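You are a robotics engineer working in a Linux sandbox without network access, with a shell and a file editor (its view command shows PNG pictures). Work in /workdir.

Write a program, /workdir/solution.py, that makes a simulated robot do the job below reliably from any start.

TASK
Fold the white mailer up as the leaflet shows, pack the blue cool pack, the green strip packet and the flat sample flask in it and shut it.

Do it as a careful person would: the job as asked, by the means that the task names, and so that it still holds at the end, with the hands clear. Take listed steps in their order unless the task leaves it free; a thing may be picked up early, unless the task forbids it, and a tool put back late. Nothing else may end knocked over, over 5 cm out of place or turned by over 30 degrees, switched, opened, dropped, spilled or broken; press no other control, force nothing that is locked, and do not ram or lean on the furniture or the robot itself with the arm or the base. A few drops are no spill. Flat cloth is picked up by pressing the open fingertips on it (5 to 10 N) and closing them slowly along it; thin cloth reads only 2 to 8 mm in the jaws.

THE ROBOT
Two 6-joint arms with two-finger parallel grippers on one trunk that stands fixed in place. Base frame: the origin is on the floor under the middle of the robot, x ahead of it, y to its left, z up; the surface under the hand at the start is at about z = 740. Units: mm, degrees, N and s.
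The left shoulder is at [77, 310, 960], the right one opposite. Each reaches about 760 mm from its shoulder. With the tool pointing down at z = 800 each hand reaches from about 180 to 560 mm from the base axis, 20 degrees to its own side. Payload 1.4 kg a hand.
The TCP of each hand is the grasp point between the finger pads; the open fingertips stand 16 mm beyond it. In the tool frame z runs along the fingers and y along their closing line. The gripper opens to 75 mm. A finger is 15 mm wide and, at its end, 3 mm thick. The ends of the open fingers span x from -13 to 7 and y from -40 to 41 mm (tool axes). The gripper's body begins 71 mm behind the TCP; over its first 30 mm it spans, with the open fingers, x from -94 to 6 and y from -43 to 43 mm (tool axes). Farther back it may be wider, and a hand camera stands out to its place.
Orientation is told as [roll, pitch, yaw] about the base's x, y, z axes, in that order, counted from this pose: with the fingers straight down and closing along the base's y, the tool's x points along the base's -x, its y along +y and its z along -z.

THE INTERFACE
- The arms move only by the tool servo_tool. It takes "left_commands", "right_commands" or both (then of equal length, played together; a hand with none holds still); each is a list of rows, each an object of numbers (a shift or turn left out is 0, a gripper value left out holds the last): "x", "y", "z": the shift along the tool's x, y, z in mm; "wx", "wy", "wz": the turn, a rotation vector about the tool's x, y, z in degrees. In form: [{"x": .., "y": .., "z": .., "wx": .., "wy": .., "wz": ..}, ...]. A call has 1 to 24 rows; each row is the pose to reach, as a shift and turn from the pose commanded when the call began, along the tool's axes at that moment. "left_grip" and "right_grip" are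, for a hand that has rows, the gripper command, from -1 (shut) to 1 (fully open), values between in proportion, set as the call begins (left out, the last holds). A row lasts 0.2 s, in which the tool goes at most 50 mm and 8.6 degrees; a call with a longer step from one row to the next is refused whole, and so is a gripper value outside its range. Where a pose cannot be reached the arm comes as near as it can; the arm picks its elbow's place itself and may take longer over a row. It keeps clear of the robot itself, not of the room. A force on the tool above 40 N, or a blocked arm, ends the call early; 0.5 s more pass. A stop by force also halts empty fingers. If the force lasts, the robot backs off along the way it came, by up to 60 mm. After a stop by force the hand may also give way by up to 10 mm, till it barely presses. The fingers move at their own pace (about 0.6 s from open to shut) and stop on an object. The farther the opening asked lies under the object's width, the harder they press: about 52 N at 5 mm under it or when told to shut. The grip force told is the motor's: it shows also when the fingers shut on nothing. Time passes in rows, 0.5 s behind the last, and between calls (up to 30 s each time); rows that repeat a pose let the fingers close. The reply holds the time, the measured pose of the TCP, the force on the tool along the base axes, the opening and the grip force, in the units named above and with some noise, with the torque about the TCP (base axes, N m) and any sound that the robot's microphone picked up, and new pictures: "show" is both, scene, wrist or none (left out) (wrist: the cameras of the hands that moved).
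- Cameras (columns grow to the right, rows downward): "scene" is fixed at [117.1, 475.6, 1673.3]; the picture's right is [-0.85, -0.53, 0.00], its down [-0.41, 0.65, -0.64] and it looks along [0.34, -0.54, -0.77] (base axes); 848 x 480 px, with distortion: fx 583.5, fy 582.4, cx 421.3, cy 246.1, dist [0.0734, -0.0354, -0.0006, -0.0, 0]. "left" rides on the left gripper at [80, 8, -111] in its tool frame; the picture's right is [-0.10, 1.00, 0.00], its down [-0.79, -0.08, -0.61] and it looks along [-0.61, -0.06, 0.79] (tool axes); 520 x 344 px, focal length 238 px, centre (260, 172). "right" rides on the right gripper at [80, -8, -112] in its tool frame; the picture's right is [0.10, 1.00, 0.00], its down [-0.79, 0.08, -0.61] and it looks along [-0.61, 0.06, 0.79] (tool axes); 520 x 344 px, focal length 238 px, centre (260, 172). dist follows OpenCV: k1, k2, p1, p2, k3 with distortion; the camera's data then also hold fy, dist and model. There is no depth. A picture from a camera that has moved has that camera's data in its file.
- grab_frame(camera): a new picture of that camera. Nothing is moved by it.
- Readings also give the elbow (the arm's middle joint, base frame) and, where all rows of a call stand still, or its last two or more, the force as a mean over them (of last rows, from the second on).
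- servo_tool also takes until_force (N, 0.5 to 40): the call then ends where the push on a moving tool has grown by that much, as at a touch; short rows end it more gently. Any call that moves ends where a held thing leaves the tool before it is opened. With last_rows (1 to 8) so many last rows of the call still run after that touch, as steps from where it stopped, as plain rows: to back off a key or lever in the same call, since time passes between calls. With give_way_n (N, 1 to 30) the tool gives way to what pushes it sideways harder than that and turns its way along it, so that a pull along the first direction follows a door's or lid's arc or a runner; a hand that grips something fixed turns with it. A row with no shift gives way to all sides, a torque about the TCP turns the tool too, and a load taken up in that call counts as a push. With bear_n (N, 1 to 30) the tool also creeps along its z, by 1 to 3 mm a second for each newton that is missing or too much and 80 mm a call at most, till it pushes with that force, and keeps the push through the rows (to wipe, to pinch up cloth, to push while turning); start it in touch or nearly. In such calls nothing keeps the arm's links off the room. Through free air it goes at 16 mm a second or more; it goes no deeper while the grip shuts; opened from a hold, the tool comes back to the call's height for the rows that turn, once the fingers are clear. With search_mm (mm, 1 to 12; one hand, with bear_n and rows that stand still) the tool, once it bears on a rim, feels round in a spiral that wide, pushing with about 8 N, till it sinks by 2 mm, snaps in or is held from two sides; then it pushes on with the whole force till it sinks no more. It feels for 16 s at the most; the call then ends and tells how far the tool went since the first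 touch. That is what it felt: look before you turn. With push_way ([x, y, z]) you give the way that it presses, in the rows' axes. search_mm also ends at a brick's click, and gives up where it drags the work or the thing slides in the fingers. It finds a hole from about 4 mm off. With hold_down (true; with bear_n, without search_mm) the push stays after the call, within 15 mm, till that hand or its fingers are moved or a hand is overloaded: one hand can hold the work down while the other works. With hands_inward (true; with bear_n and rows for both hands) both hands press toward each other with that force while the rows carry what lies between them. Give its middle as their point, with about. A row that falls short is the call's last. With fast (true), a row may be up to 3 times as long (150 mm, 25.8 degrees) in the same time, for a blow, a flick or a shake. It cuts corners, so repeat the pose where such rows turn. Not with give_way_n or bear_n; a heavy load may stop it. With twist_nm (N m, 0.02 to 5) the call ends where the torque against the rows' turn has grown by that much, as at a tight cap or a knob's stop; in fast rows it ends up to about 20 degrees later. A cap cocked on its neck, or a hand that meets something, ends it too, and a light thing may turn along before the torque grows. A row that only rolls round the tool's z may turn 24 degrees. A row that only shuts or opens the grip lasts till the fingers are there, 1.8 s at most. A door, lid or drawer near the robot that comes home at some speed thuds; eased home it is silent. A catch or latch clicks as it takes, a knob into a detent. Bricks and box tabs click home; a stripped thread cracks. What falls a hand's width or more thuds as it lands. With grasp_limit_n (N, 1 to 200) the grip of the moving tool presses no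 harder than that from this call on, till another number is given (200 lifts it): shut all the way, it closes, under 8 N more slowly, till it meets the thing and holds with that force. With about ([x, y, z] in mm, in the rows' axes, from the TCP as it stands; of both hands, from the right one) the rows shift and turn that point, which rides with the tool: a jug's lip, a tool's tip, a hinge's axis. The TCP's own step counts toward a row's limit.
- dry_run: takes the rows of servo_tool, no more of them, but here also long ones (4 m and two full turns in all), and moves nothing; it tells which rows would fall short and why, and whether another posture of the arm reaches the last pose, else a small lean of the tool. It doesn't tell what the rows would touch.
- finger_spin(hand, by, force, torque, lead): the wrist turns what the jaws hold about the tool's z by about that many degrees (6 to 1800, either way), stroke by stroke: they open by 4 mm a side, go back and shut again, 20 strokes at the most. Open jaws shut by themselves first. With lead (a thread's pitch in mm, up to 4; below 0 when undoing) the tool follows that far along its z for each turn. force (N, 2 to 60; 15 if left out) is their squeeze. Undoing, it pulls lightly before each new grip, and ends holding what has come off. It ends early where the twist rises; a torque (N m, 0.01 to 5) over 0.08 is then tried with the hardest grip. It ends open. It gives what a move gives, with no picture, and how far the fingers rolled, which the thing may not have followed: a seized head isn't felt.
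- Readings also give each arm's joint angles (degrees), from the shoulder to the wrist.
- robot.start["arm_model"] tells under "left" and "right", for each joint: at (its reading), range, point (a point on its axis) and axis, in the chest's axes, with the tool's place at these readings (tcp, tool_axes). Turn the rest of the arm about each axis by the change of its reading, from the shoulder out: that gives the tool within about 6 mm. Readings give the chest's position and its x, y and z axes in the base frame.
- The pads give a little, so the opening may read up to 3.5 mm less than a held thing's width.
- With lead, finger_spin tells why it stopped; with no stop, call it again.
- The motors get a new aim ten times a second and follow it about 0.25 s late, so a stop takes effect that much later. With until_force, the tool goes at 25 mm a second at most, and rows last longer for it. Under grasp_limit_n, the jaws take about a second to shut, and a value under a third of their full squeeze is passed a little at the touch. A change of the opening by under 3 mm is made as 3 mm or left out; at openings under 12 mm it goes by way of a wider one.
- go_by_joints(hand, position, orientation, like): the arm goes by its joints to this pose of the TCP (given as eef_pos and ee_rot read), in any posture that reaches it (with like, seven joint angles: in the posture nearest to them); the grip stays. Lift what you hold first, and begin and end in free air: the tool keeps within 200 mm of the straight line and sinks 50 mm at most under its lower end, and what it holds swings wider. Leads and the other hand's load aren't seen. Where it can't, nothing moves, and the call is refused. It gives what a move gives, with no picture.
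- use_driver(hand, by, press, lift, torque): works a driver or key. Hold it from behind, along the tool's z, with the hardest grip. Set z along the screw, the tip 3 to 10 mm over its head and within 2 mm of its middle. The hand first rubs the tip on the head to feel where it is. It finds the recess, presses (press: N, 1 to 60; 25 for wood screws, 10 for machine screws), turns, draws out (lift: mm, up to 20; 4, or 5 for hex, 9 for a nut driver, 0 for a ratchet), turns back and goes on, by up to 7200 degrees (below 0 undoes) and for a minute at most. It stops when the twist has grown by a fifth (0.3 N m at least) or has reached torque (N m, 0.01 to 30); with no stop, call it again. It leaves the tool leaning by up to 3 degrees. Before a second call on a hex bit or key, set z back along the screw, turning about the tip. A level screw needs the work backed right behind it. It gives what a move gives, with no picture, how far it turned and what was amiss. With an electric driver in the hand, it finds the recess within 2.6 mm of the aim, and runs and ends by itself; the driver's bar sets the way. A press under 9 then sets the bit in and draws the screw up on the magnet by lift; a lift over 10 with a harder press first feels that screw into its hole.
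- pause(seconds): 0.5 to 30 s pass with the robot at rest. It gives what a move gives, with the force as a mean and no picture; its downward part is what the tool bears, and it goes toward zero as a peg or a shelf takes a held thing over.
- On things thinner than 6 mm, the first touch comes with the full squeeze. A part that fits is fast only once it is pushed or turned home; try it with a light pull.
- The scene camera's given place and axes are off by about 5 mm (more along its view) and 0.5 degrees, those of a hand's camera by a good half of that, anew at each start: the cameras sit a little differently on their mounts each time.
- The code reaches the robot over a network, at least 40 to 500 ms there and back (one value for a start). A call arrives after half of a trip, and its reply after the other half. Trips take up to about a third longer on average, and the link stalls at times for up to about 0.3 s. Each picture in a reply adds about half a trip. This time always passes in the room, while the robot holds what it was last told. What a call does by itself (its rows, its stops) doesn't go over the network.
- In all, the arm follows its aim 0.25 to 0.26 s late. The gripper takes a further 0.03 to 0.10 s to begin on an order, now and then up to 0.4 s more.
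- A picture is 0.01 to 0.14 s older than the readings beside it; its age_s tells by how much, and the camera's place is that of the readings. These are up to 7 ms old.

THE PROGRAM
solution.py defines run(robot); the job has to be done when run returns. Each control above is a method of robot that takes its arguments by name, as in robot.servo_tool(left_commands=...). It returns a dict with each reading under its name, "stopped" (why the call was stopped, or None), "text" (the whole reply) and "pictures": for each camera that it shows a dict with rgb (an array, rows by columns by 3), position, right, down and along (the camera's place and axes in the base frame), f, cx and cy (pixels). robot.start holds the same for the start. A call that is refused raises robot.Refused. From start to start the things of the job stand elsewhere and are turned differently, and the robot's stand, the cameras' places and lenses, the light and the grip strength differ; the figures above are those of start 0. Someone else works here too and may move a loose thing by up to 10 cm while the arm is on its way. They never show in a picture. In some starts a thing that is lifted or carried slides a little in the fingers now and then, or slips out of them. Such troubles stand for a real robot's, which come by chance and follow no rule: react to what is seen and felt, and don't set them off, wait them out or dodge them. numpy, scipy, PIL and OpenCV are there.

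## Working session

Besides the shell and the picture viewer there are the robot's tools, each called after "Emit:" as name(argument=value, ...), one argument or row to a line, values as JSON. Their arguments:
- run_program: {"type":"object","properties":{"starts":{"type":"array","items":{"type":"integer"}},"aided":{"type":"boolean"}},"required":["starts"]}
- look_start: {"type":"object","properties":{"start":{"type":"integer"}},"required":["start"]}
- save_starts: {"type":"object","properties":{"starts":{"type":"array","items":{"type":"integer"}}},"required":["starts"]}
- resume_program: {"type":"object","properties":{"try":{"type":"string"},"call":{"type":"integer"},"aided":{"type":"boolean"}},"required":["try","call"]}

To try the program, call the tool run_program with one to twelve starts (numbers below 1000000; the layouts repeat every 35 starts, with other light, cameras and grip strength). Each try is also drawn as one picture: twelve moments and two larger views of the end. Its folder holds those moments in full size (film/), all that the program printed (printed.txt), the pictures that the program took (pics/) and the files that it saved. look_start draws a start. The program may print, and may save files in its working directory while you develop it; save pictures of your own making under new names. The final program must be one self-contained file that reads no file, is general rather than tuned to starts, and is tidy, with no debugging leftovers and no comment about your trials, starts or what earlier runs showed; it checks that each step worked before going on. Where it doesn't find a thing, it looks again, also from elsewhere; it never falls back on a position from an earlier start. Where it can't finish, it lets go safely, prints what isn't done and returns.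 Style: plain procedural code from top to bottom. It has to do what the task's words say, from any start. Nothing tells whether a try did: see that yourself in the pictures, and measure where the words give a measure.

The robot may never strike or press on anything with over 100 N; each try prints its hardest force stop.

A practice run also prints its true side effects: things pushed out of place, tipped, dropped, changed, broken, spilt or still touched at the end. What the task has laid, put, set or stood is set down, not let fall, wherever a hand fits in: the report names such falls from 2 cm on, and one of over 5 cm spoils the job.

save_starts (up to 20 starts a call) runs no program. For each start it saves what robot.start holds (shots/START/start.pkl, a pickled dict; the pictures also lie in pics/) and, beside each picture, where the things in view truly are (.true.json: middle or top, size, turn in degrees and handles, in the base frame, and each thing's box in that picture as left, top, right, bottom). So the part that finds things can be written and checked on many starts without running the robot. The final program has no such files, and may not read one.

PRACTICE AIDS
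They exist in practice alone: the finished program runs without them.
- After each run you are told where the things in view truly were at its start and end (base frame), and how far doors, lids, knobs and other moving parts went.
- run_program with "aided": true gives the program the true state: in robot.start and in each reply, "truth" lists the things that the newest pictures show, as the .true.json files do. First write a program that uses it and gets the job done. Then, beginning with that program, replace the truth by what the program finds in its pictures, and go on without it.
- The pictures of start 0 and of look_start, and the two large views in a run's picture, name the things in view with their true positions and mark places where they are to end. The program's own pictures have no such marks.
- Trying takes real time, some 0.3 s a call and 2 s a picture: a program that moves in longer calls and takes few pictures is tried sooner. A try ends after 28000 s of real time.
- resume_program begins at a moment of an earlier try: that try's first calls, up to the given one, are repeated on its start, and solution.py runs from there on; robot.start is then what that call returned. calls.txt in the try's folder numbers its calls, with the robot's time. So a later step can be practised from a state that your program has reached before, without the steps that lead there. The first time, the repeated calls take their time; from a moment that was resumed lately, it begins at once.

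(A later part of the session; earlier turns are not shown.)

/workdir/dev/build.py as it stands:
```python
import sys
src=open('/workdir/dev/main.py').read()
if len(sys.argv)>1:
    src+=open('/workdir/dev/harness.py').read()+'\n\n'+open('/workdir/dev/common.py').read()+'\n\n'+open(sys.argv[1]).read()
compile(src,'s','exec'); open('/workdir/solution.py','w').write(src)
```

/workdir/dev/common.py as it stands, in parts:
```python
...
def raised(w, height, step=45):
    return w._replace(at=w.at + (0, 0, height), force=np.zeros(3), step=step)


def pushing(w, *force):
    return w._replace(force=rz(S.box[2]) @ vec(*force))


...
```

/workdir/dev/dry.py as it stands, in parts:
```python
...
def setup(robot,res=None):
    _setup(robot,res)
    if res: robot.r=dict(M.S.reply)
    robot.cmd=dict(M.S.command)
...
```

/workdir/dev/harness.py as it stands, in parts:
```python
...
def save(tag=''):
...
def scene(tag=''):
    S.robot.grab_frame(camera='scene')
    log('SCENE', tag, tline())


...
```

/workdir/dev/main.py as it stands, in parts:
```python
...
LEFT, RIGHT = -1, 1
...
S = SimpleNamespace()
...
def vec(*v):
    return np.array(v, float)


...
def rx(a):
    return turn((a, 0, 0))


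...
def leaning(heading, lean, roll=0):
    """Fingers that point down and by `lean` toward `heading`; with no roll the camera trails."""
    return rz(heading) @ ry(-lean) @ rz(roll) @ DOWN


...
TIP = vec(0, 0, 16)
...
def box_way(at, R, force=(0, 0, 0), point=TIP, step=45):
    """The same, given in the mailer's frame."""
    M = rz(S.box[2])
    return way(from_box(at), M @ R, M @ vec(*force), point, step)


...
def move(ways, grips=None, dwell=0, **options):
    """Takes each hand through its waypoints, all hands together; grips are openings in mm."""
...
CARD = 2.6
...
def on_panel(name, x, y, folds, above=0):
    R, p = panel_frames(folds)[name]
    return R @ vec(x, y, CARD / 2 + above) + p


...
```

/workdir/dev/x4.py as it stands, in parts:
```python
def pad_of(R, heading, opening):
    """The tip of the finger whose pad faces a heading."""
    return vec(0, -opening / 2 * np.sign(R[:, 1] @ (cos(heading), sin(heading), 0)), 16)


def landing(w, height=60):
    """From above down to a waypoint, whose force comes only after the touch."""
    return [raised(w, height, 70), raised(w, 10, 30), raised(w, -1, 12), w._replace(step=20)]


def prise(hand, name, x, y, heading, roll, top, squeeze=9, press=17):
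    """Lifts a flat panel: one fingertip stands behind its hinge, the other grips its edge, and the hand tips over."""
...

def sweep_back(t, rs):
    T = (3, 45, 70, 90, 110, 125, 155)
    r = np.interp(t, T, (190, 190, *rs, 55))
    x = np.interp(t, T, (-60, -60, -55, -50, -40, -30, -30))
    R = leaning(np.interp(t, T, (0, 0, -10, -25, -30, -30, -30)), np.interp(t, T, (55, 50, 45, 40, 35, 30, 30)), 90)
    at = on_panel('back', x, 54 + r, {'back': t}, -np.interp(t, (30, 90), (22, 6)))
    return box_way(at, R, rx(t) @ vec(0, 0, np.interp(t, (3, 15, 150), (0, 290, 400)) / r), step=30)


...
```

Emit:
run_program(
  starts=[27,62],
  aided=true,
)

```text
start 27: the program ran to its end; ended at 98 s after 75 calls; force stops 0; side effects: none; picture: runs/023_start27/film.png
truly, at the start (base frame, mm): white mailer middle [361.0, 37.0, 741.0], turned -91.0 degrees; blue cool pack middle [421.0, 439.0, 748.0], turned 39.0 degrees; white mailer inside top [365.0, 37.0, 743.0], turned -91.0 degrees; green strip packet middle [592.0, 240.0, 748.0], turned -155.0 degrees; flat sample flask middle [461.0, -242.0, 750.0], turned 96.0 degrees; white mailer left inner wall middle [364.0, 236.0, 741.0], turned to 0.0 degrees (shut 90.0, open 0.0); white mailer right outer wall middle [359.0, -93.0, 741.0], turned to -0.0 degrees (shut 90.0, open 0.0); white mailer right front ear middle [275.0, -80.0, 741.0], turned to -0.0 degrees (shut 90.0, open 0.0); white mailer right wall top middle [359.0, -128.0, 741.0], turned to 0.0 degrees (shut 90.0, open 0.0); white mailer left wall top middle [363.0, 202.0, 741.0], turned to 0.0 degrees (shut 90.0, open 0.0); white mailer right inner wall middle [358.0, -162.0, 741.0], turned to 0.0 degrees (shut 90.0, open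 0.0); white mailer left outer wall middle [363.0, 167.0, 741.0], turned to -0.0 degrees (shut 90.0, open 0.0); white mailer right back ear middle [443.0, -83.0, 741.0], turned to 0.0 degrees (shut 90.0, open 0.0); white mailer front wall middle [276.0, 38.0, 741.0], turned to 0.0 degrees (shut 90.0, open 0.0); white mailer left front ear middle [278.0, 157.0, 741.0], turned to -0.0 degrees (shut 90.0, open 0.0); white mailer left back ear middle [447.0, 155.0, 741.0], turned to 0.0 degrees (shut 90.0, open 0.0)
truly, at the end (base frame, mm): white mailer middle [427.0, -186.0, 779.0], turned -20.0 degrees; blue cool pack middle [421.0, 439.0, 748.0], turned 39.0 degrees; white mailer inside top [429.0, -183.0, 777.0], turned -20.0 degrees; green strip packet middle [585.0, 261.0, 748.0], turned 176.0 degrees; flat sample flask middle [523.0, -342.0, 750.0], turned 47.0 degrees; white mailer left outer wall middle [305.0, -142.0, 779.0], turned to 0.5 degrees (shut 90.0, open 0.0); white mailer left front ear middle [297.0, -199.0, 841.0], turned to 0.0 degrees (shut 90.0, open 0.0); white mailer left wall top middle [273.0, -130.0, 779.0], turned to -0.0 degrees (shut 90.0, open 0.0); white mailer left inner wall middle [240.0, -118.0, 780.0], turned to 0.0 degrees (shut 90.0, open 0.0); white mailer left back ear middle [339.0, -81.0, 742.0], turned to 0.0 degrees (shut 90.0, open 0.0); white mailer left lid wing middle [376.0, -3.0, 742.0], turned to 0.4 degrees (shut 90.0, open 0.0); white mailer front wall middle [408.0, -240.0, 842.0], turned to 13.0 degrees (shut 90.0, open 0.0); white mailer back wall middle [452.0, -120.0, 742.0], turned to 42.8 degrees (shut 90.0, open 0.0); white mailer tuck flap middle [507.0, 35.0, 742.0], turned to 0.0 degrees (shut 90.0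, open 0.0); white mailer lid middle [480.0, -41.0, 742.0], turned to 0.4 degrees (shut 90.0, open 0.0); white mailer right front ear middle [520.0, -279.0, 841.0], turned to 0.2 degrees (shut 90.0, open 0.0)
truly, parts that move: white mailer left inner wall turns from 90 (shut) to 0 (open) degrees: 0 at the start, 0 to 0 on the way, 0 at the end; white mailer right outer wall turns from 90 (shut) to 0 (open) degrees: -0 at the start, -0 to 0.4 on the way, 0 at the end; white mailer right front ear turns from 90 (shut) to 0 (open) degrees: -0 at the start, -0 to 0.2 on the way, 0.2 at the end; white mailer right wall top turns from 90 (shut) to 0 (open) degrees: 0 at the start, 0 to 0 on the way, -0 at the end; white mailer left wall top turns from 90 (shut) to 0 (open) degrees: 0 at the start, 0 to 0 on the way, -0 at the end; white mailer right inner wall turns from 90 (shut) to 0 (open) degrees: 0 at the start, 0 to 0 on the way, 0 at the end; white mailer left outer wall turns from 90 (shut) to 0 (open) degrees: -0 at the start, -0 to 0.5 on the way, 0.5 at the end; white mailer right back ear turns from 90 (shut) to 0 (open) degrees: 0 at the start, 0 to 0 on the way, 0 at the end

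start 62: the program ran to its end; ended at 107 s after 75 calls; force stops 0; side effects: none; picture: runs/023_start62/film.png
truly, at the start (base frame, mm): white mailer middle [361.0, 37.0, 741.0], turned -91.0 degrees; blue cool pack middle [421.0, 439.0, 748.0], turned 39.0 degrees; white mailer inside top [365.0, 37.0, 743.0], turned -91.0 degrees; green strip packet middle [592.0, 240.0, 748.0], turned -155.0 degrees; flat sample flask middle [461.0, -242.0, 750.0], turned 96.0 degrees; white mailer right front ear middle [275.0, -80.0, 741.0], turned to -0.0 degrees (shut 90.0, open 0.0); white mailer front wall middle [276.0, 38.0, 741.0], turned to 0.0 degrees (shut 90.0, open 0.0); white mailer right outer wall middle [359.0, -93.0, 741.0], turned to -0.0 degrees (shut 90.0, open 0.0); white mailer right wall top middle [359.0, -128.0, 741.0], turned to 0.0 degrees (shut 90.0, open 0.0); white mailer right inner wall middle [358.0, -162.0, 741.0], turned to 0.0 degrees (shut 90.0, open 0.0); white mailer left inner wall middle [364.0, 236.0, 741.0], turned to 0.0 degrees (shut 90.0, open 0.0); white mailer left wall top middle [363.0, 202.0, 741.0], turned to 0.0 degrees (shut 90.0, open 0.0); white mailer left outer wall middle [363.0, 167.0, 741.0], turned to -0.0 degrees (shut 90.0, open 0.0); white mailer left front ear middle [278.0, 157.0, 741.0], turned to -0.0 degrees (shut 90.0, open 0.0); white mailer right back ear middle [443.0, -83.0, 741.0], turned to 0.0 degrees (shut 90.0, open 0.0); white mailer back wall middle [447.0, 36.0, 741.0], turned to -0.0 degrees (shut 90.0, open 0.0)
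truly, at the end (base frame, mm): white mailer middle [406.0, -190.0, 778.0], turned -20.0 degrees; blue cool pack middle [421.0, 439.0, 748.0], turned 39.0 degrees; white mailer inside top [408.0, -186.0, 777.0], turned -20.0 degrees; green strip packet middle [584.0, 261.0, 748.0], turned 176.0 degrees; flat sample flask middle [503.0, -331.0, 750.0], turned 32.0 degrees; white mailer left outer wall middle [285.0, -144.0, 778.0], turned to 0.8 degrees (shut 90.0, open 0.0); white mailer left front ear middle [275.0, -202.0, 839.0], turned to 0.1 degrees (shut 90.0, open 0.0); white mailer left wall top middle [252.0, -132.0, 779.0], turned to -0.0 degrees (shut 90.0, open 0.0); white mailer left inner wall middle [220.0, -120.0, 779.0], turned to 0.0 degrees (shut 90.0, open 0.0); white mailer left back ear middle [319.0, -83.0, 742.0], turned to -0.0 degrees (shut 90.0, open 0.0); white mailer front wall middle [386.0, -244.0, 840.0], turned to 13.2 degrees (shut 90.0, open 0.0); white mailer left lid wing middle [357.0, -6.0, 742.0], turned to 0.0 degrees (shut 90.0, open 0.0); white mailer back wall middle [431.0, -123.0, 742.0], turned to 41.6 degrees (shut 90.0, open 0.0); white mailer tuck flap middle [488.0, 31.0, 742.0], turned to 0.0 degrees (shut 90.0, open 0.0); white mailer lid middle [460.0, -44.0, 742.0], turned to 0.4 degrees (shut 90.0, open 0.0); white mailer right front ear middle [498.0, -285.0, 839.0], turned to 0.2 degrees (shut 90.0, open 0.0)
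truly, parts that move: white mailer right front ear turns from 90 (shut) to 0 (open) degrees: -0 at the start, -0 to 0.2 on the way, 0.2 at the end; white mailer front wall turns from 90 (shut) to 0 (open) degrees: 0 at the start, 0 to 42.9 on the way, 13.2 at the end; white mailer right outer wall turns from 90 (shut) to 0 (open) degrees: -0 at the start, -0 to 0.5 on the way, 0 at the end; white mailer right wall top turns from 90 (shut) to 0 (open) degrees: 0 at the start, 0 to 0 on the way, -0 at the end; white mailer right inner wall turns from 90 (shut) to 0 (open) degrees: 0 at the start, 0 to 0 on the way, -0 at the end; white mailer left inner wall turns from 90 (shut) to 0 (open) degrees: 0 at the start, 0 to 0 on the way, 0 at the end; white mailer left wall top turns from 90 (shut) to 0 (open) degrees: 0 at the start, 0 to 0 on the way, -0 at the end; white mailer left outer wall turns from 90 (shut) to 0 (open) degrees: -0 at the start, -0 to 1.2 on the way, 0.8 at the end
```

```bash
cd /workdir/runs; for s in 27 62; do echo == $s; sed -n '/slid/,$p' 023_start$s/log.txt | cut -c1-170; done
```

```text
== 27
[29 32s] SAVE slid real 73s box 407 -5 -44 
[30 34s] R aim[ 116 -294  190] tip[ 118 -294  192] F[1 1 0] w0 | box 407 -5 -44 
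[31 37s] L aim[-30 -85   1] tip[-30 -91  -1] F[-1  0 24] w75 | box 407 -5 -44 
[32 42s] L aim[-30 -85   1] tip[-30 -91  -1] F[ 1 -3 22] w68 | box 406 -7 -44 
[33 44s] L aim[-30 -81   7] tip[-30 -90   4] F[ 2 -1 21] w67 | box 406 -7 -44 F=10
[34 44s] L aim[-30 -81  10] tip[-31 -88   7] F[ 0 -2 21] w67 | box 406 -7 -44 F=16
[35 46s] L aim[-30 -80  12] tip[-31 -87  10] F[ 1 -2 20] w65 | box 406 -7 -44 F=22
[36 47s] L aim[-30 -79  15] tip[-31 -88  11] F[ 1 -1 22] w61 | box 406 -7 -44 F=26
[37 48s] L aim[-30 -78  19] tip[-31 -80  10] F[ 1  0 18] w42 | box 406 -6 -44 F=8
[38 50s] L aim[-30 -78  79] tip[-30 -79  79] F[ 1  0 -1] w75 | box 407 -4 -44 F=8
[38 50s] SAVE front1 real 123s box 407 -4 -44 F=8
[39 52s] L aim[  0 -22   3] tip[ -2 -22   0] F[-2  1 18] w0 R aim[  25 -119   11] tip[  25 -120   11] F[ 2 -2  4] w25 | box 407 -4 -44 F=8
[40 53s] R aim[  25 -107   11] tip[  28 -107   12] F[0 0 1] w25 | box 407 -4 -44 F=8
[41 54s] R aim[ 25 -95  11] tip[ 29 -89  14] F[ 0 -3  0] w25 | box 407 -4 -44 F=16
[42 55s] R aim[ 25 -89  34] tip[ 29 -82  37] F[ 0 -1 -6] w25 | box 407 -4 -44 F=35
[43 56s] R aim[ 25 -76  50] tip[ 29 -78  42] F[ 1 -3 -7] w26 | box 407 -4 -44 F=43
[44 58s] L aim[  0 -22  83] tip[  2 -20  82] F[ 0  0 -1] w0 R aim[  25 -140   80] tip[  25 -140   80] F[ 1  0 -1] w25 | box 405 -4 -45 F=18
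[44 58s] SAVE front2a real 145s box 405 -4 -45 F=18
[45 60s] L aim[-135  244   30] tip[-139  239   31] F[-1 -1  2] w0 | box 405 -4 -45 F=18
[46 62s] R aim[ 20 -98   3] tip[  20 -104    0] F[-1  1  7] w0 | box 404 -6 -46 tilt9 F=9
[47 62s] SCENE  box 404 -6 -46 tilt9 F=9
[48 63s] L aim[-60 244  22] tip[-60 246  26] F[-2  0  0] w0 | box 404 -6 -46 tilt9 F=9
[49 67s] R aim[-30  -5   3] tip[-31  -8   0] F[-1 -3 17] w0 | box 405 -6 -47 F=13 B=9 Lid=6
[50 67s] SCENE  box 405 -6 -47 F=13 B=9 Lid=6
[50 67s] SAVE under real 169s box 405 -6 -47 F=13 B=9 Lid=6
[51 69s] L aim[-60 201 123] tip[-65 199 116] F[ 0  3 -2] w0 | box 406 -6 -47 F=13 B=35 Lid=11
[52 71s] L aim[-50  60 151] tip[-51  55 151] F[-1  1  1] w0 | box 407 -8 -49 F=13 B=87 Lid=9
[53 73s] L aim[-35  15  87] tip[-32  15  89] F[-2  3  2] w0 | box 407 -8 -49 F=13 B=115 Tk=-2
[54 73s] SCENE  box 407 -8 -49 F=13 B=115 Tk=-2
[55 74s] L aim[-33  14  82] tip[-37  23  71] F[0 4 3] w0 | box 407 -8 -49 F=13 B=116 Tk=-2
[56 76s] R aim[  80 -150   90] tip[  79 -152   89] F[-1 -2  0] w0 | box 352 -89 -24 F=13 B=65
[57 76s] L aim[-30   6  49] tip[-58   2  26] F[0 1 0] w0 | box 352 -89 -24 F=13 B=59
[58 77s] L aim[-30   6  36] tip[-59   1  12] F[0 1 1] w0 | box 352 -89 -24 F=13 B=56
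[59 78s] L aim[-30   5  27] tip[-58   1   2] F[0 0 0] w0 | box 351 -90 -24 F=13 B=55
[60 78s] SCENE  box 351 -90 -24 F=13 B=55
[61 81s] L aim[-220  100  150] tip[-220  100  149] F[1 1 0] w0 | box 348 -97 -23 F=13 B=54
[62 81s] SCENE  box 348 -97 -23 F=13 B=54
[62 81s] SAVE back2 real 216s box 348 -97 -23 F=13 B=54
[63 85s] L aim[-50   0   3] tip[-54  -1   0] F[-2  1 21] w0 R aim[  15 -128    3] tip[  15 -126    7] F[ 0 -1  3] w0 | box 419 -204 -19 tilt15 F=13 B=41 lbe=-3
[64 86s] R aim[  15 -106   16] tip[  12 -114   11] F[ 1 -4  0] w0 | box 420 -203 -19 tilt17 F=13 B=41 Lid=2 lbe=-2
[65 88s] R aim[ 15 -82  43] tip[ 26 -50  77] F[-1 -1 -1] w0 | box 420 -204 -19 tilt11 F=13 B=41
[66 89s] R aim[ 15 -58  51] tip[ 26 -28  83] F[-1 -1  1] w0 | box 420 -204 -19 tilt11 F=13 B=41
[67 90s] R aim[ 15 -32  47] tip[ 22 -15  57] F[0 0 1] w0 | box 421 -203 -19 tilt16 F=13 B=41
[68 90s] SCENE  box 421 -203 -19 tilt16 F=13 B=41
[69 92s] R aim[ 15 -31  46] tip[ 18 -40  26] F[-1  0  1] w0 | box 425 -191 -19 tilt43 F=13 B=42
[70 93s] L aim[-110    0  100] tip[-109   -2   95] F[2 0 0] w0 | box 425 -191 -19 tilt43 F=13 B=42
[71 94s] R aim[ 15 -17  35] tip[ 13 -50   2] F[-1 -1  2] w0 | box 425 -190 -19 tilt43 F=13 B=43
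[72 95s] R aim[ 15 -13  30] tip[ 13 -44   1] F[ 0 -4  6] w0 | box 426 -189 -20 tilt43 F=13 B=43
[73 96s] R aim[15 -9 24] tip[ 13 -39   1] F[ 1 -6  9] w0 | box 427 -187 -20 tilt43 F=13 B=43
[74 98s] R aim[  15 -150   90] tip[  16 -151   90] F[-1  0 -1] w0 | box 427 -186 -20 tilt43 F=13 B=43
[75 98s] SCENE  box 427 -186 -20 tilt43 F=13 B=43
[75 98s] SAVE front2 real 258s box 427 -186 -20 tilt43 F=13 B=43
== 62
[29 35s] SAVE slid real 77s box 408 -5 -44 
[30 38s] R aim[ 115 -295  190] tip[ 117 -297  188] F[1 1 0] w0 | box 408 -5 -44 
[31 41s] L aim[-30 -85   1] tip[-29 -95  -1] F[ 2  1 24] w75 | box 408 -5 -44 
[32 46s] L aim[-30 -85   1] tip[-28 -93  -2] F[ 0 -2 24] w64 | box 406 -7 -44 
[33 48s] L aim[-30 -80   6] tip[-29 -91   4] F[ 2 -2 25] w63 | box 406 -7 -44 F=11
[34 48s] L aim[-30 -79   9] tip[-30 -90   7] F[ 2 -3 24] w63 | box 406 -7 -44 F=16
[35 49s] L aim[-30 -78  12] tip[-29 -89  10] F[ 1 -3 24] w63 | box 406 -7 -44 F=21
[36 51s] L aim[-30 -77  15] tip[-30 -83   7] F[ 1  2 22] w39 | box 405 -8 -45 F=4
[37 52s] L aim[-30 -76  18] tip[-30 -76   5] F[ 1  0 18] w18 | box 402 -10 -45 F=4
[38 54s] L aim[-30 -76  78] tip[-28 -78  79] F[1 1 0] w75 | box 406 -2 -46 F=5
[38 54s] SAVE front1 real 131s box 406 -2 -46 F=5
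[39 56s] L aim[  0 -22   3] tip[  0 -23   1] F[-2  3 18] w0 R aim[  25 -119   11] tip[  24 -119   11] F[-1 -3  5] w25 | box 406 -3 -46 F=5
[40 57s] R aim[  25 -107   11] tip[  26 -112   11] F[ 0 -5  4] w25 | box 406 -3 -46 F=5
[41 58s] R aim[ 25 -95  11] tip[ 28 -93  13] F[ 0 -3 -2] w25 | box 406 -2 -45 F=12
[42 60s] R aim[ 25 -89  34] tip[ 28 -84  37] F[ 0 -1 -5] w25 | box 406 -2 -45 F=35
[43 61s] R aim[ 25 -76  50] tip[ 29 -79  42] F[ 0 -5 -5] w26 | box 406 -2 -45 F=43
[44 62s] L aim[  0 -22  83] tip[  1 -19  84] F[-1 -1 -2] w0 R aim[  25 -140   80] tip[  25 -141   78] F[ 0 -1 -1] w25 | box 405 -3 -46 F=18
[44 62s] SAVE front2a real 155s box 405 -3 -46 F=18
[45 65s] L aim[-135  244   30] tip[-136  242   29] F[-1 -1  1] w0 | box 405 -3 -46 F=18
[46 67s] R aim[ 20 -98   3] tip[  20 -100    1] F[1 0 8] w0 | box 404 -4 -46 tilt9 F=9
[47 67s] SCENE  box 404 -4 -46 tilt9 F=9
[48 68s] L aim[-60 244  22] tip[-59 248  24] F[-2 -1  1] w0 | box 405 -4 -46 tilt9 F=9
[49 73s] R aim[-30  -5   3] tip[-32  -9   1] F[ 0  2 13] w0 | box 405 -4 -47 F=13 B=8 Lid=6
[50 73s] SCENE  box 405 -4 -47 F=13 B=8 Lid=6
[50 73s] SAVE under real 182s box 405 -4 -47 F=13 B=8 Lid=6
[51 75s] L aim[-60 201 123] tip[-65 199 116] F[-2  2 -1] w0 | box 405 -5 -47 F=13 B=35 Lid=12
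[52 77s] L aim[-50  60 191] tip[-50  55 191] F[-3  1 -1] w0 | box 406 -7 -50 F=13 B=85 Lid=10
[53 79s] L aim[-35   1 113] tip[-35   2 113] F[-2  3  2] w0 | box 406 -7 -50 F=13 B=115 Lid=2 Tk=-4
[54 79s] SCENE  box 406 -7 -50 F=13 B=115 Lid=2 Tk=-4
[55 80s] L aim[-33   1 105] tip[-39  11  91] F[-1  4  3] w0 | box 406 -7 -50 F=13 B=119 Lid=-2 Tk=-4
[56 82s] R aim[  80 -150   90] tip[  80 -151   88] F[-1 -1  0] w0 | box 348 -95 -22 F=13 B=67
[57 83s] L aim[-30  -2  56] tip[-57  -5  33] F[0 1 0] w0 | box 348 -96 -22 F=13 B=60
[58 84s] L aim[-30   3  38] tip[-60  -2  15] F[0 0 1] w0 | box 348 -96 -22 F=13 B=56
[59 85s] L aim[-30   5  27] tip[-61   2   3] F[-1  0  1] w0 | box 347 -104 -21 F=13 B=51
[60 85s] SCENE  box 347 -104 -21 F=13 B=51
[61 88s] L aim[-220  100  150] tip[-220  101  148] F[1 0 0] w0 | box 341 -112 -18 F=13 B=56
[62 88s] SCENE  box 341 -112 -18 F=13 B=56
[62 88s] SAVE back2 real 233s box 341 -112 -18 F=13 B=56
[63 92s] L aim[-50   0   3] tip[-57  -2   1] F[-4 -1 22] w0 R aim[  15 -128    3] tip[  16 -124    8] F[1 0 2] w0 | box 399 -205 -19 tilt17 F=13 B=31
[64 94s] R aim[  15 -106   16] tip[  15 -104   16] F[ 0 -1 -2] w0 | box 402 -200 -20 tilt26 F=13 B=38
[65 96s] R aim[ 15 -82  43] tip[ 26 -52  79] F[ 0 -1 -2] w0 | box 405 -193 -20 tilt40 F=13 B=40
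[66 97s] R aim[ 15 -58  51] tip[ 26 -28  84] F[ 0 -1  1] w0 | box 405 -193 -20 tilt40 F=13 B=40
[67 98s] R aim[ 15 -32  47] tip[ 22 -15  57] F[-1 -2  1] w0 | box 405 -193 -20 tilt40 F=13 B=40
[68 98s] SCENE  box 405 -193 -20 tilt40 F=13 B=40
[69 100s] R aim[ 15 -31  46] tip[ 17 -41  29] F[-1 -1  1] w0 | box 405 -193 -20 tilt40 F=13 B=40
[70 101s] L aim[-110    0  100] tip[-105    1   99] F[ 3 -1 -1] w0 | box 405 -193 -20 tilt40 F=13 B=40
[71 103s] R aim[ 15 -17  35] tip[ 11 -48   3] F[-1 -1  1] w0 | box 405 -192 -20 tilt41 F=13 B=41
[72 104s] R aim[ 15 -13  30] tip[ 12 -43   2] F[ 0 -2  3] w0 | box 406 -191 -20 tilt42 F=13 B=41
[73 104s] R aim[15 -9 24] tip[ 12 -38   2] F[ 0 -4  6] w0 | box 406 -190 -20 tilt42 F=13 B=42
[74 107s] R aim[  15 -150   90] tip[  17 -150   87] F[ 0  0 -2] w0 | box 406 -190 -20 tilt42 F=13 B=42
[75 107s] SCENE  box 406 -190 -20 tilt42 F=13 B=42
[75 107s] SAVE front2 real 273s box 406 -190 -20 tilt42 F=13 B=42
```

```bash
cd /workdir/dev
python - <<'E'
s=open('x4.py').read()
head=s[:s.index('def sweep_back')]
open('common.py','a').write('\n\n'+head.rstrip()+'\n')
open('x5.py','w').write('''
def sweep_back(t):
    T = (3, 45, 70, 90, 105, 120, 160)
    r = np.interp(t, T, (190, 190, 180, 130, 90, 62, 60))
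    x = np.interp(t, T, (-60, -60, -55, -45, -35, -30, -30))
    R = leaning(np.interp(t, T, (0, 0, -10, -30, -40, -45, -45)), np.interp(t, T, (55, 50, 45, 42, 40, 40, 40)), 90)
    at = on_panel('back', x, 54 + r, {'back': t}, -np.interp(t, (30, 90), (22, 5)))
    return box_way(at, R, rx(t) @ vec(0, 0, np.interp(t, (3, 15, 120, 135), (0, 290, 300, 550)) / r), step=30)


def sweep_front(t):
    at = on_panel('front', 20, -54 - 50, {'front': t}, -4)
    return box_way(at, leaning(100, np.interp(t, (20, 90, 150), (55, 50, 35)), -90), rx(-t) @ vec(0, 0, np.interp(t, (10, 25), (0, 6))), step=15)


def run(robot):
    setup(robot, ('023_start27', 44))
    press = box_way((20, -98, CARD), leaning(90, 15, -90), (0, 0, -7))
    under = box_way((-60, 244, 22), leaning(0, 55, 90))
    beside = box_way((-135, 244, 30), leaning(0, 55, 90))
    move({LEFT: [raised(S.aim[LEFT], 40), raised(beside, 70, 70), beside], RIGHT: landing(press)}, {LEFT: 0, RIGHT: 0})
    move({LEFT: [under]})
    hold = box_way((-30, -16, CARD), leaning(90, 48, 90), (0, 0, -14))
    move({RIGHT: [raised(press, 0), raised(press, 50, 30)] + landing(hold, 50)})
    for ts in ((20, 30, 45, 58, 70, 80, 90), (100, 110, 120), (130, 140), (150,), (160,)):
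        move({LEFT: [sweep_back(t) for t in ts]})
    scene()
    move({LEFT: [raised(sweep_back(t), 0) for t in (140, 120, 100, 80)] + [box_way((-220, 100, 150), leaning(0, 30, 90))]})
    move({RIGHT: [raised(hold, 0), raised(hold, 30), box_way((0, -110, 70), leaning(90, 48, 70))]})
    scene()
    save('back2')
    hold = box_way((-45, 14, CARD), leaning(-10, 30, 0), (0, 0, -15))
    land = box_way((20, -128, 2), leaning(100, 55, -90), (0, 0, -1))
    move({RIGHT: [box_way((20, -150, 110), leaning(90, 40, 0))] + landing(land)})
    move({LEFT: [box_way((-220, -40, 120), leaning(0, 30, 0), step=70), *landing(hold, 80)]})
    for ts in ((10,), (25, 45, 60), (75, 90), (105, 120), (135, 148), (160,)):
        move({RIGHT: [sweep_front(t) for t in ts]})
    scene()
    move({RIGHT: [raised(sweep_front(t), 0) for t in (140, 120, 100, 80)] + [box_way((15, -150, 90), leaning(100, 30, -90))]})
    move({LEFT: [raised(hold, 0), raised(hold, 90)]})
    scene()
    save('front2')
''')
E
python build.py x5.py && python dry.py
```

```text
call 57 {'right': (3, 10, array([ 11.,  15., 155., -31.,  55.,  45.]))} gap (999,)
sim time 40.4 calls 68
```

Emit:
resume_program(
  try="023_start27",
  call=44,
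  aided=true,
)

```text
start 27: the program ran to its end; ended at 96 s after 24 calls; force stops 0; side effects: none; picture: runs/024_start27/film.png
truly, at the start (base frame, mm): white mailer middle [361.0, 37.0, 741.0], turned -91.0 degrees; blue cool pack middle [421.0, 439.0, 748.0], turned 39.0 degrees; white mailer inside top [365.0, 37.0, 743.0], turned -91.0 degrees; green strip packet middle [592.0, 240.0, 748.0], turned -155.0 degrees; flat sample flask middle [461.0, -242.0, 750.0], turned 96.0 degrees; white mailer left inner wall middle [364.0, 236.0, 741.0], turned to 0.0 degrees (shut 90.0, open 0.0); white mailer right outer wall middle [359.0, -93.0, 741.0], turned to -0.0 degrees (shut 90.0, open 0.0); white mailer right front ear middle [275.0, -80.0, 741.0], turned to -0.0 degrees (shut 90.0, open 0.0); white mailer right wall top middle [359.0, -128.0, 741.0], turned to 0.0 degrees (shut 90.0, open 0.0); white mailer left wall top middle [363.0, 202.0, 741.0], turned to 0.0 degrees (shut 90.0, open 0.0); white mailer right inner wall middle [358.0, -162.0, 741.0], turned to 0.0 degrees (shut 90.0, open 0.0); white mailer left outer wall middle [363.0, 167.0, 741.0], turned to -0.0 degrees (shut 90.0, open 0.0); white mailer right back ear middle [443.0, -83.0, 741.0], turned to 0.0 degrees (shut 90.0, open 0.0); white mailer front wall middle [276.0, 38.0, 741.0], turned to 0.0 degrees (shut 90.0, open 0.0); white mailer left front ear middle [278.0, 157.0, 741.0], turned to -0.0 degrees (shut 90.0, open 0.0); white mailer left back ear middle [447.0, 155.0, 741.0], turned to 0.0 degrees (shut 90.0, open 0.0)
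truly, at the end (base frame, mm): white mailer middle [425.0, -1.0, 741.0], turned -40.0 degrees; blue cool pack middle [421.0, 439.0, 748.0], turned 39.0 degrees; white mailer inside top [427.0, 2.0, 743.0], turned -40.0 degrees; green strip packet middle [585.0, 261.0, 748.0], turned 176.0 degrees; flat sample flask middle [488.0, -258.0, 750.0], turned 63.0 degrees; white mailer left lid wing middle [403.0, 145.0, 848.0], turned to 0.1 degrees (shut 90.0, open 0.0); white mailer lid middle [487.0, 74.0, 848.0], turned to -5.3 degrees (shut 90.0, open 0.0); white mailer back wall middle [466.0, 49.0, 771.0], turned to 69.9 degrees (shut 90.0, open 0.0); white mailer left back ear middle [376.0, 126.0, 769.0], turned to -5.1 degrees (shut 90.0, open 0.0); white mailer left outer wall middle [325.0, 82.0, 742.0], turned to 0.0 degrees (shut 90.0, open 0.0); white mailer front wall middle [372.0, -64.0, 756.0], turned to 26.8 degrees (shut 90.0, open 0.0); white mailer left front ear middle [282.0, 12.0, 755.0], turned to 0.0 degrees (shut 90.0, open 0.0); white mailer left wall top middle [298.0, 104.0, 742.0], turned to -0.0 degrees (shut 90.0, open 0.0); white mailer tuck flap middle [510.0, 101.0, 920.0], turned to -1.3 degrees (shut 90.0, open 0.0); white mailer left inner wall middle [271.0, 126.0, 742.0], turned to 0.0 degrees (shut 90.0, open 0.0); white mailer right front ear middle [464.0, -139.0, 755.0], turned to 0.2 degrees (shut 90.0, open 0.0)
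truly, parts that move: white mailer left inner wall turns from 90 (shut) to 0 (open) degrees: 0 at the start, 0 to 0 on the way, 0 at the end; white mailer right outer wall turns from 90 (shut) to 0 (open) degrees: -0 at the start, -0 to 0.4 on the way, 0 at the end; white mailer right front ear turns from 90 (shut) to 0 (open) degrees: -0 at the start, -0 to 0.2 on the way, 0.2 at the end; white mailer right wall top turns from 90 (shut) to 0 (open) degrees: 0 at the start, 0 to 0 on the way, -0 at the end; white mailer left wall top turns from 90 (shut) to 0 (open) degrees: 0 at the start, 0 to 0 on the way, -0 at the end; white mailer right inner wall turns from 90 (shut) to 0 (open) degrees: 0 at the start, 0 to 0 on the way, 0 at the end; white mailer left outer wall turns from 90 (shut) to 0 (open) degrees: -0 at the start, -0 to 0.4 on the way, 0 at the end; white mailer right back ear turns from 90 (shut) to 0 (open) degrees: 0 at the start, -5.1 to 0 on the way, -5.1 at the end
```

```bash
cd /workdir/runs; cat 024_start27/log.txt | cut -c1-170
```

```text
[45 60s] L aim[-135  244   30] tip[-139  239   32] F[ 0 -1  2] w0 R aim[ 20 -98   3] tip[  20 -103    0] F[ 0  0 11] w0 | box 404 -6 -46 tilt9 F=9
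[46 61s] L aim[-60 244  22] tip[-61 246  26] F[-2  0  0] w0 | box 404 -6 -46 tilt9 F=9
[47 65s] R aim[-30 -16   3] tip[-30 -19   0] F[-1 -2 15] w0 | box 406 -5 -47 F=13 B=8 Lid=6
[48 69s] L aim[-45  59 131] tip[-45  54 132] F[-1 -1  0] w0 | box 408 -8 -49 F=13 B=89 Lid=8
[49 70s] L aim[-30  27  57] tip[-34   9  63] F[-2  1  5] w0 | box 408 -8 -49 F=13 B=128 Lid=-2 Tk=-2
[50 71s] L aim[-30  10  44] tip[-34   1  51] F[-1  7 12] w0 | box 408 -8 -49 F=13 B=139 Lid=-15 Tk=-8 lbe=-7
[51 72s] L aim[-30   4  36] tip[-32   2  44] F[-2  8 13] w0 | box 408 -8 -49 F=13 B=141 Lid=-18 Tk=-8 lbe=-13
[52 73s] L aim[-30  -1  27] tip[-29   4  36] F[-2  7 13] w0 | box 408 -8 -49 F=13 B=144 Lid=-21 Tk=-7 lbe=-18
[53 73s] SCENE  box 408 -8 -49 F=13 B=144 Lid=-21 Tk=-7 lbe=-18
[54 76s] L aim[-220  100  150] tip[-219   97  152] F[1 1 0] w0 | box 408 -8 -49 F=13 B=72 Lid=-5 Tk=-7 lbe=-5 rbe=-5
[55 77s] R aim[   0 -110   70] tip[   0 -112   68] F[ 0  1 -1] w0 | box 408 -8 -49 F=13 B=72 Lid=-5 Tk=-7 lbe=-5 rbe=-5
[56 77s] SCENE  box 408 -8 -49 F=13 B=72 Lid=-5 Tk=-7 lbe=-5 rbe=-5
[56 77s] SAVE back2 real 193s box 408 -8 -49 F=13 B=72 Lid=-5 Tk=-7 lbe=-5 rbe=-5
[57 81s] R aim[  20 -128    2] tip[  22 -127    2] F[0 1 1] w0 | box 408 -8 -49 F=13 B=72 Lid=-5 Tk=-7 lbe=-5 rbe=-5
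[58 85s] L aim[-45  14   3] tip[-49  12   2] F[-2 -1 22] w0 | box 408 -8 -49 F=13 B=72 Lid=-5 Tk=-7 lbe=-5 rbe=-5
[59 86s] R aim[  20 -104    6] tip[  19 -110    0] F[ 0 -5  0] w0 | box 409 -7 -49 F=16 B=72 Lid=-5 Tk=-7 lbe=-5 rbe=-5
[60 88s] R aim[ 20 -82  43] tip[ 31 -64  60] F[-1 -1 -1] w0 | box 425 -1 -40 F=34 B=70 Lid=-5 Tk=-7 lbe=-5 rbe=-5
[61 89s] R aim[ 20 -58  51] tip[ 30 -31  80] F[ 1 -1  0] w0 | box 425 -1 -40 F=27 B=70 Lid=-5 Tk=-7 lbe=-5 rbe=-5
[62 90s] R aim[ 20 -32  47] tip[ 26 -17  55] F[-1 -1  1] w0 | box 425 -1 -40 F=27 B=70 Lid=-5 Tk=-7 lbe=-5 rbe=-5
[63 92s] R aim[ 20 -14  31] tip[ 22 -17  21] F[-1  0  1] w0 | box 425 -1 -40 F=27 B=70 Lid=-5 Tk=-7 lbe=-5 rbe=-5
[64 92s] R aim[20 -8 22] tip[ 20 -21   3] F[-1 -3  1] w0 | box 425 -1 -40 F=27 B=70 Lid=-5 Tk=-7 lbe=-5 rbe=-5
[65 92s] SCENE  box 425 -1 -40 F=27 B=70 Lid=-5 Tk=-7 lbe=-5 rbe=-5
[66 95s] R aim[  15 -150   90] tip[  15 -151   88] F[ 0 -1 -2] w0 | box 425 -1 -40 F=27 B=70 Lid=-5 Tk=-7 lbe=-5 rbe=-5
[67 96s] L aim[-45  14  93] tip[-41  18  93] F[-1  0 -1] w0 | box 425 -1 -40 F=27 B=70 Lid=-5 lbe=-5 rbe=-5
[68 96s] SCENE  box 425 -1 -40 F=27 B=70 Lid=-5 lbe=-5 rbe=-5
[68 96s] SAVE front2 real 242s box 425 -1 -40 F=27 B=70 Lid=-5 lbe=-5 rbe=-5
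```

```bash
cd /workdir/dev; tail -3 ../runs/024_start27/calls.txt | cut -c1-150; python - <<'E'
s=open('x5.py').read()
a=s.index("    for ts in ((20, 30, 45, 58")
s=s[:a]+'''    for ts in ((20, 30, 45, 58, 70, 80, 90), (100, 110, 120, 130, 140, 150)):
        move({LEFT: [sweep_back(t) for t in ts]})
    move({LEFT: [pushing(sweep_back(152), 0, -2.5, -12)]})
    move({RIGHT: [raised(hold, 0), raised(hold, 8), box_way((-30, -100, 45), leaning(90, 55, 90)), box_way((30, -190, 70), leaning(90, 35, 70))]})
    for t, f in ((155, 12), (160, 14), (165, 17), (170, 21)):
        move({LEFT: [pushing(sweep_back(t), 0, -2, -f)]})
    scene()
    move({LEFT: [raised(sweep_back(t), 0) for t in (155, 140, 120, 100, 80)] + [box_way((-220, 100, 150), leaning(0, 30, 90))]})
    scene()
    save('back2')
    hold = box_way((-20, -20, CARD), leaning(-10, 35, 0), (0, 0, -14))
    R = leaning(95, 55, -90)
    pad = pad_of(R, 90, 25)
    move({LEFT: [box_way((-220, -40, 120), leaning(0, 30, 0), step=70), *landing(hold, 80)], RIGHT: landing(box_way((15, -128, 2), R, point=pad))}, {RIGHT: 25})
    move({RIGHT: [box_way((15, -100, 3), R, (0, 3, 0), pad, 12)]})
    for ts in ((25, 40, 55), (70, 85), (100, 110)):
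        move({RIGHT: [box_way(on_panel('front', 15, -98, {'front': t}, -2), R, rx(-t) @ vec(0, 1, 6.5), pad, 15) for t in ts]}, {RIGHT: 25 if ts[0] < 60 else 0})
        pad = pad if ts[0] < 20 else TIP
    move({RIGHT: [raised(sweep_front(t), 0) for t in (90, 70, 45)], LEFT: [raised(hold, 0)]})
    hold = box_way((-40, 14, CARD), leaning(-10, 30, 0), (0, 0, -15))
    move({LEFT: [raised(S.aim[LEFT], 15)] + landing(hold, 15)})
    for ts in ((60, 75, 90), (105, 120), (135, 148)):
        move({RIGHT: [sweep_front(t) for t in ts]})
    for t, f in ((155, 12), (160, 14), (165, 17), (170, 21)):
        move({RIGHT: [pushing(sweep_front(t), 0, 3, -f)]})
    scene()
    move({RIGHT: [raised(sweep_front(t), 0) for t in (155, 140, 120, 100, 80)] + [box_way((15, -150, 90), leaning(100, 30, -90))]})
    move({LEFT: [raised(hold, 0), raised(hold, 90)]})
    scene()
    save('front2')
'''
open('x5.py','w').write(s)
E
python build.py x5.py && python dry.py
```

```text
66 94.6 s servo_tool
67 95.7 s servo_tool
68 95.8 s grab_frame
call 51 {'right': (2, 5, array([ 53.,  32., 164., -70.,  96., -86.]))} gap (30, 1, 'f-')
call 59 {'right': (2, 9, array([ 14.,  12., 156., -30.,  57.,  36.]))} gap (999,)
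sim time 50.19999999999999 calls 76
```

Emit:
resume_program(
  try="023_start27",
  call=44,
  aided=true,
)

```text
start 27: the program ran to its end; ended at 105 s after 32 calls; force stops 1, the hardest at 44 N; side effects: kit box front is still touched; kit box left inner is still touched; picture: runs/025_start27/film.png
truly, at the start (base frame, mm): white mailer middle [361.0, 37.0, 741.0], turned -91.0 degrees; blue cool pack middle [421.0, 439.0, 748.0], turned 39.0 degrees; white mailer inside top [365.0, 37.0, 743.0], turned -91.0 degrees; green strip packet middle [592.0, 240.0, 748.0], turned -155.0 degrees; flat sample flask middle [461.0, -242.0, 750.0], turned 96.0 degrees; white mailer left inner wall middle [364.0, 236.0, 741.0], turned to 0.0 degrees (shut 90.0, open 0.0); white mailer right outer wall middle [359.0, -93.0, 741.0], turned to -0.0 degrees (shut 90.0, open 0.0); white mailer right front ear middle [275.0, -80.0, 741.0], turned to -0.0 degrees (shut 90.0, open 0.0); white mailer right wall top middle [359.0, -128.0, 741.0], turned to 0.0 degrees (shut 90.0, open 0.0); white mailer left wall top middle [363.0, 202.0, 741.0], turned to 0.0 degrees (shut 90.0, open 0.0); white mailer right inner wall middle [358.0, -162.0, 741.0], turned to 0.0 degrees (shut 90.0, open 0.0); white mailer left outer wall middle [363.0, 167.0, 741.0], turned to -0.0 degrees (shut 90.0, open 0.0); white mailer right back ear middle [443.0, -83.0, 741.0], turned to 0.0 degrees (shut 90.0, open 0.0); white mailer front wall middle [276.0, 38.0, 741.0], turned to 0.0 degrees (shut 90.0, open 0.0); white mailer left front ear middle [278.0, 157.0, 741.0], turned to -0.0 degrees (shut 90.0, open 0.0); white mailer left back ear middle [447.0, 155.0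, 741.0], turned to 0.0 degrees (shut 90.0, open 0.0)
truly, at the end (base frame, mm): white mailer middle [361.0, -61.0, 776.0], turned -38.0 degrees; blue cool pack middle [421.0, 439.0, 748.0], turned 39.0 degrees; white mailer inside top [364.0, -58.0, 775.0], turned -38.0 degrees; green strip packet middle [585.0, 261.0, 748.0], turned 176.0 degrees; flat sample flask middle [488.0, -258.0, 750.0], turned 63.0 degrees; white mailer front wall middle [322.0, -108.0, 832.0], turned to 24.0 degrees (shut 90.0, open 0.0); white mailer right front ear middle [415.0, -181.0, 835.0], turned to 0.2 degrees (shut 90.0, open 0.0); white mailer lid middle [456.0, 60.0, 785.0], turned to -6.0 degrees (shut 90.0, open 0.0); white mailer left front ear middle [229.0, -34.0, 826.0], turned to 0.0 degrees (shut 90.0, open 0.0); white mailer back wall middle [408.0, -3.0, 758.0], turned to 56.1 degrees (shut 90.0, open 0.0); white mailer right outer wall middle [463.0, -141.0, 780.0], turned to 0.2 degrees (shut 90.0, open 0.0); white mailer tuck flap middle [503.0, 121.0, 807.0], turned to -0.7 degrees (shut 90.0, open 0.0); white mailer left lid wing middle [370.0, 128.0, 781.0], turned to 0.0 degrees (shut 90.0, open 0.0); white mailer right lid wing middle [543.0, -8.0, 789.0], turned to 0.0 degrees (shut 90.0, open 0.0); white mailer right wall top middle [491.0, -163.0, 782.0], turned to -0.0 degrees (shut 90.0, open 0.0); white mailer left outer wall middle [260.0, 20.0, 772.0], turned to 2.5 degrees (shut 90.0, open 0.0)
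truly, parts that move: white mailer left inner wall turns from 90 (shut) to 0 (open) degrees: 0 at the start, 0 to 0 on the way, 0 at the end; white mailer right outer wall turns from 90 (shut) to 0 (open) degrees: -0 at the start, -0 to 0.7 on the way, 0.2 at the end; white mailer right front ear turns from 90 (shut) to 0 (open) degrees: -0 at the start, -0 to 0.2 on the way, 0.2 at the end; white mailer right wall top turns from 90 (shut) to 0 (open) degrees: 0 at the start, 0 to 0 on the way, -0 at the end; white mailer left wall top turns from 90 (shut) to 0 (open) degrees: 0 at the start, 0 to 0 on the way, -0 at the end; white mailer right inner wall turns from 90 (shut) to 0 (open) degrees: 0 at the start, 0 to 0 on the way, 0 at the end; white mailer left outer wall turns from 90 (shut) to 0 (open) degrees: -0 at the start, -0 to 3.1 on the way, 2.5 at the end; white mailer right back ear turns from 90 (shut) to 0 (open) degrees: 0 at the start, -45.2 to 0 on the way, -12.7 at the end
```

```bash
cd /workdir/runs; cat 025_start27/log.txt | cut -c1-170
```

```text
[45 60s] L aim[-135  244   30] tip[-139  239   32] F[0 0 1] w0 R aim[ 20 -98   3] tip[  20 -103    0] F[ 0  1 10] w0 | box 404 -6 -46 tilt9 F=9
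[46 61s] L aim[-60 244  22] tip[-60 248  27] F[-2 -1  1] w0 | box 405 -6 -46 tilt9 F=9
[47 65s] R aim[-30 -16   3] tip[-30 -19   0] F[-2 -2 17] w0 | box 407 -6 -47 F=13 B=8 Lid=6
[48 69s] L aim[-45  59 131] tip[-45  54 131] F[-1  1  0] w0 | box 408 -8 -49 F=13 B=89 Lid=8
[49 71s] L aim[-30   4  36] tip[-32   2  46] F[-3  8 14] w0 | box 408 -8 -49 F=13 B=140 Lid=-16 Tk=-8 lbe=-9
[50 72s] L aim[-30   3  34] tip[-31   6  35] F[-1  6 16] w0 | box 408 -8 -49 F=13 B=143 Lid=-21 Tk=-7 lbe=-17
[51 74s] R aim[  30 -190   70] tip[  29 -190   69] F[-1  0 -1] w0 | box 408 -8 -49 F=13 B=147 Lid=-6 lbe=-24 rbe=-24
[52 74s] L aim[-30   2  31] tip[-32   3  30] F[-1  4 13] w0 | box 408 -8 -49 F=13 B=148 Lid=-6 lbe=-27 rbe=-27
[53 75s] L aim[-30  -1  27] tip[-32   1  28] F[-3  4 19] w0 | box 408 -8 -49 F=13 B=150 Lid=-6 lbe=-31 rbe=-31
[54 76s] L aim[-30  -3  22] tip[-34   0  24] F[-3  6 22] w0 | box 408 -8 -49 F=13 B=152 Lid=-6 lbe=-36 rbe=-36
[55 77s] L aim[-30  -4  17] tip[-37  -3  18] F[-3  6 28] w0 | box 408 -8 -49 F=13 B=154 Lid=-6 lbe=-44 rbe=-44
[56 77s] SCENE  box 408 -8 -49 F=13 B=154 Lid=-6 lbe=-45 rbe=-45
[57 80s] L aim[-220  100  150] tip[-221  100  148] F[1 1 0] w0 | box 401 -13 -47 F=13 B=154 Lid=-6 lbe=-23 rbe=-45
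[58 80s] SCENE  box 401 -13 -47 F=13 B=87 Lid=-6 lbe=-23 rbe=-45
[58 80s] SAVE back2 real 76s box 401 -13 -47 F=13 B=87 Lid=-6 lbe=-23 rbe=-45
[59 84s] L aim[-20 -20   3] tip[-23 -23   2] F[-4  0 21] w0 R aim[  14 -121   12] tip[  16 -120   14] F[0 0 1] w25 | box 401 -13 -47 F=13 B=87 Lid=-6 lbe=-23 rbe=-23
[60 85s] R aim[ 14 -93  13] tip[ 17 -88  17] F[ 0 -2  0] w25 | box 401 -13 -46 F=26 B=86 Lid=-6 lbe=-23 rbe=-23
[61 87s] R aim[ 14 -74  46] tip[ 24 -74  37] F[ 1 -2 -8] w26 | box 407 -11 -43 tilt1 F=45 B=85 Lid=-6 lbe=-23 rbe=-23
[62 88s] R aim[ 15 -60  45] tip[ 27 -72  26] F[  3 -10   2] w3 | box 416 -3 -41 F=41 B=83 Lid=-6 lbe=-23 rbe=-23
[63 89s] R aim[ 15 -41  43] tip[ 26 -58  25] F[  5 -14   6] w3 | box 424 9 -40 F=40 B=82 Lid=-6 lbe=-23 rbe=-23
[64 91s] L aim[-20 -20   3] tip[-10 -23  11] F[-3  0  4] w0 R aim[ 20 -92  34] tip[ 35 -89  31] F[2 3 0] w3 | box 408 -17 -37 tilt4 F=34 B=81 Lid=-6 lbe=-23 rbe=-23
[65 92s] L aim[-40  14   3] tip[-39   4   5] F[-1 -2 21] w0 | box 398 -10 -34 tilt6 F=30 B=79 Lid=-11 lbe=-23 rbe=-22
[66 94s] R aim[ 20 -58  51] tip[ 28 -72  33] F[ 2 -8  0] w3 | box 406 -1 -34 tilt2 F=43 B=75 Lid=-7 lbe=-23 rbe=-18
[67 96s] R aim[ 20 -32  47] tip[ 28 -55  30] F[  2 -14   7] w3 | box 414 9 -32 F=53 B=74 Lid=-7 lbe=-23 rbe=-18
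[68 97s] R aim[ 20 -14  31] tip[ 28 -39  31] F[  2 -19  21] w3 | box 422 18 -31 F=59 B=74 Lid=-7 lbe=-23 rbe=-18
[69 98s] R aim[ 20 -10  26] tip[ 28 -41  26] F[  4 -22  32] w3 | box 422 18 -31 F=59 B=74 Lid=-7 lbe=-23 rbe=-18
[70 99s] R aim[20 -8 22] tip[ 29 -39  32] F[-1 -1  2] w3 | box 423 19 -31 F=59 B=75 Lid=-7 lbe=-23 rbe=-18 STOP stopped in row 1 (right hand): the force on the tool passe
[71 101s] R aim[20 -7 18] tip[23  7 23] F[ 2 -5 18] w3 | box 460 63 -33 F=48 B=75 Lid=-7 lbe=-23 rbe=-18
[72 102s] R aim[20 -5 14] tip[22  5 18] F[ 3 -8 26] w3 | box 460 64 -33 F=48 B=75 Lid=-7 lbe=-23 rbe=-18
[73 102s] SCENE  box 460 64 -33 F=48 B=75 Lid=-7 lbe=-18 rbe=-18
[74 104s] R aim[  15 -150   90] tip[  27 -133   96] F[ 0  4 -2] w3 | box 363 -58 -38 tilt35 F=22 B=40 Lid=-6 lO=3 rbe=-13
[75 105s] L aim[-40  14  93] tip[ -4  28 158] F[0 0 0] w0 | box 361 -61 -38 tilt34 F=24 B=56 Lid=-6 lO=2 rbe=-13
[76 105s] SCENE  box 361 -61 -38 tilt34 F=24 B=56 Lid=-6 lO=2 rbe=-13
[76 105s] SAVE front2 real 216s box 361 -61 -38 tilt34 F=24 B=56 Lid=-6 lO=2 rbe=-13
```

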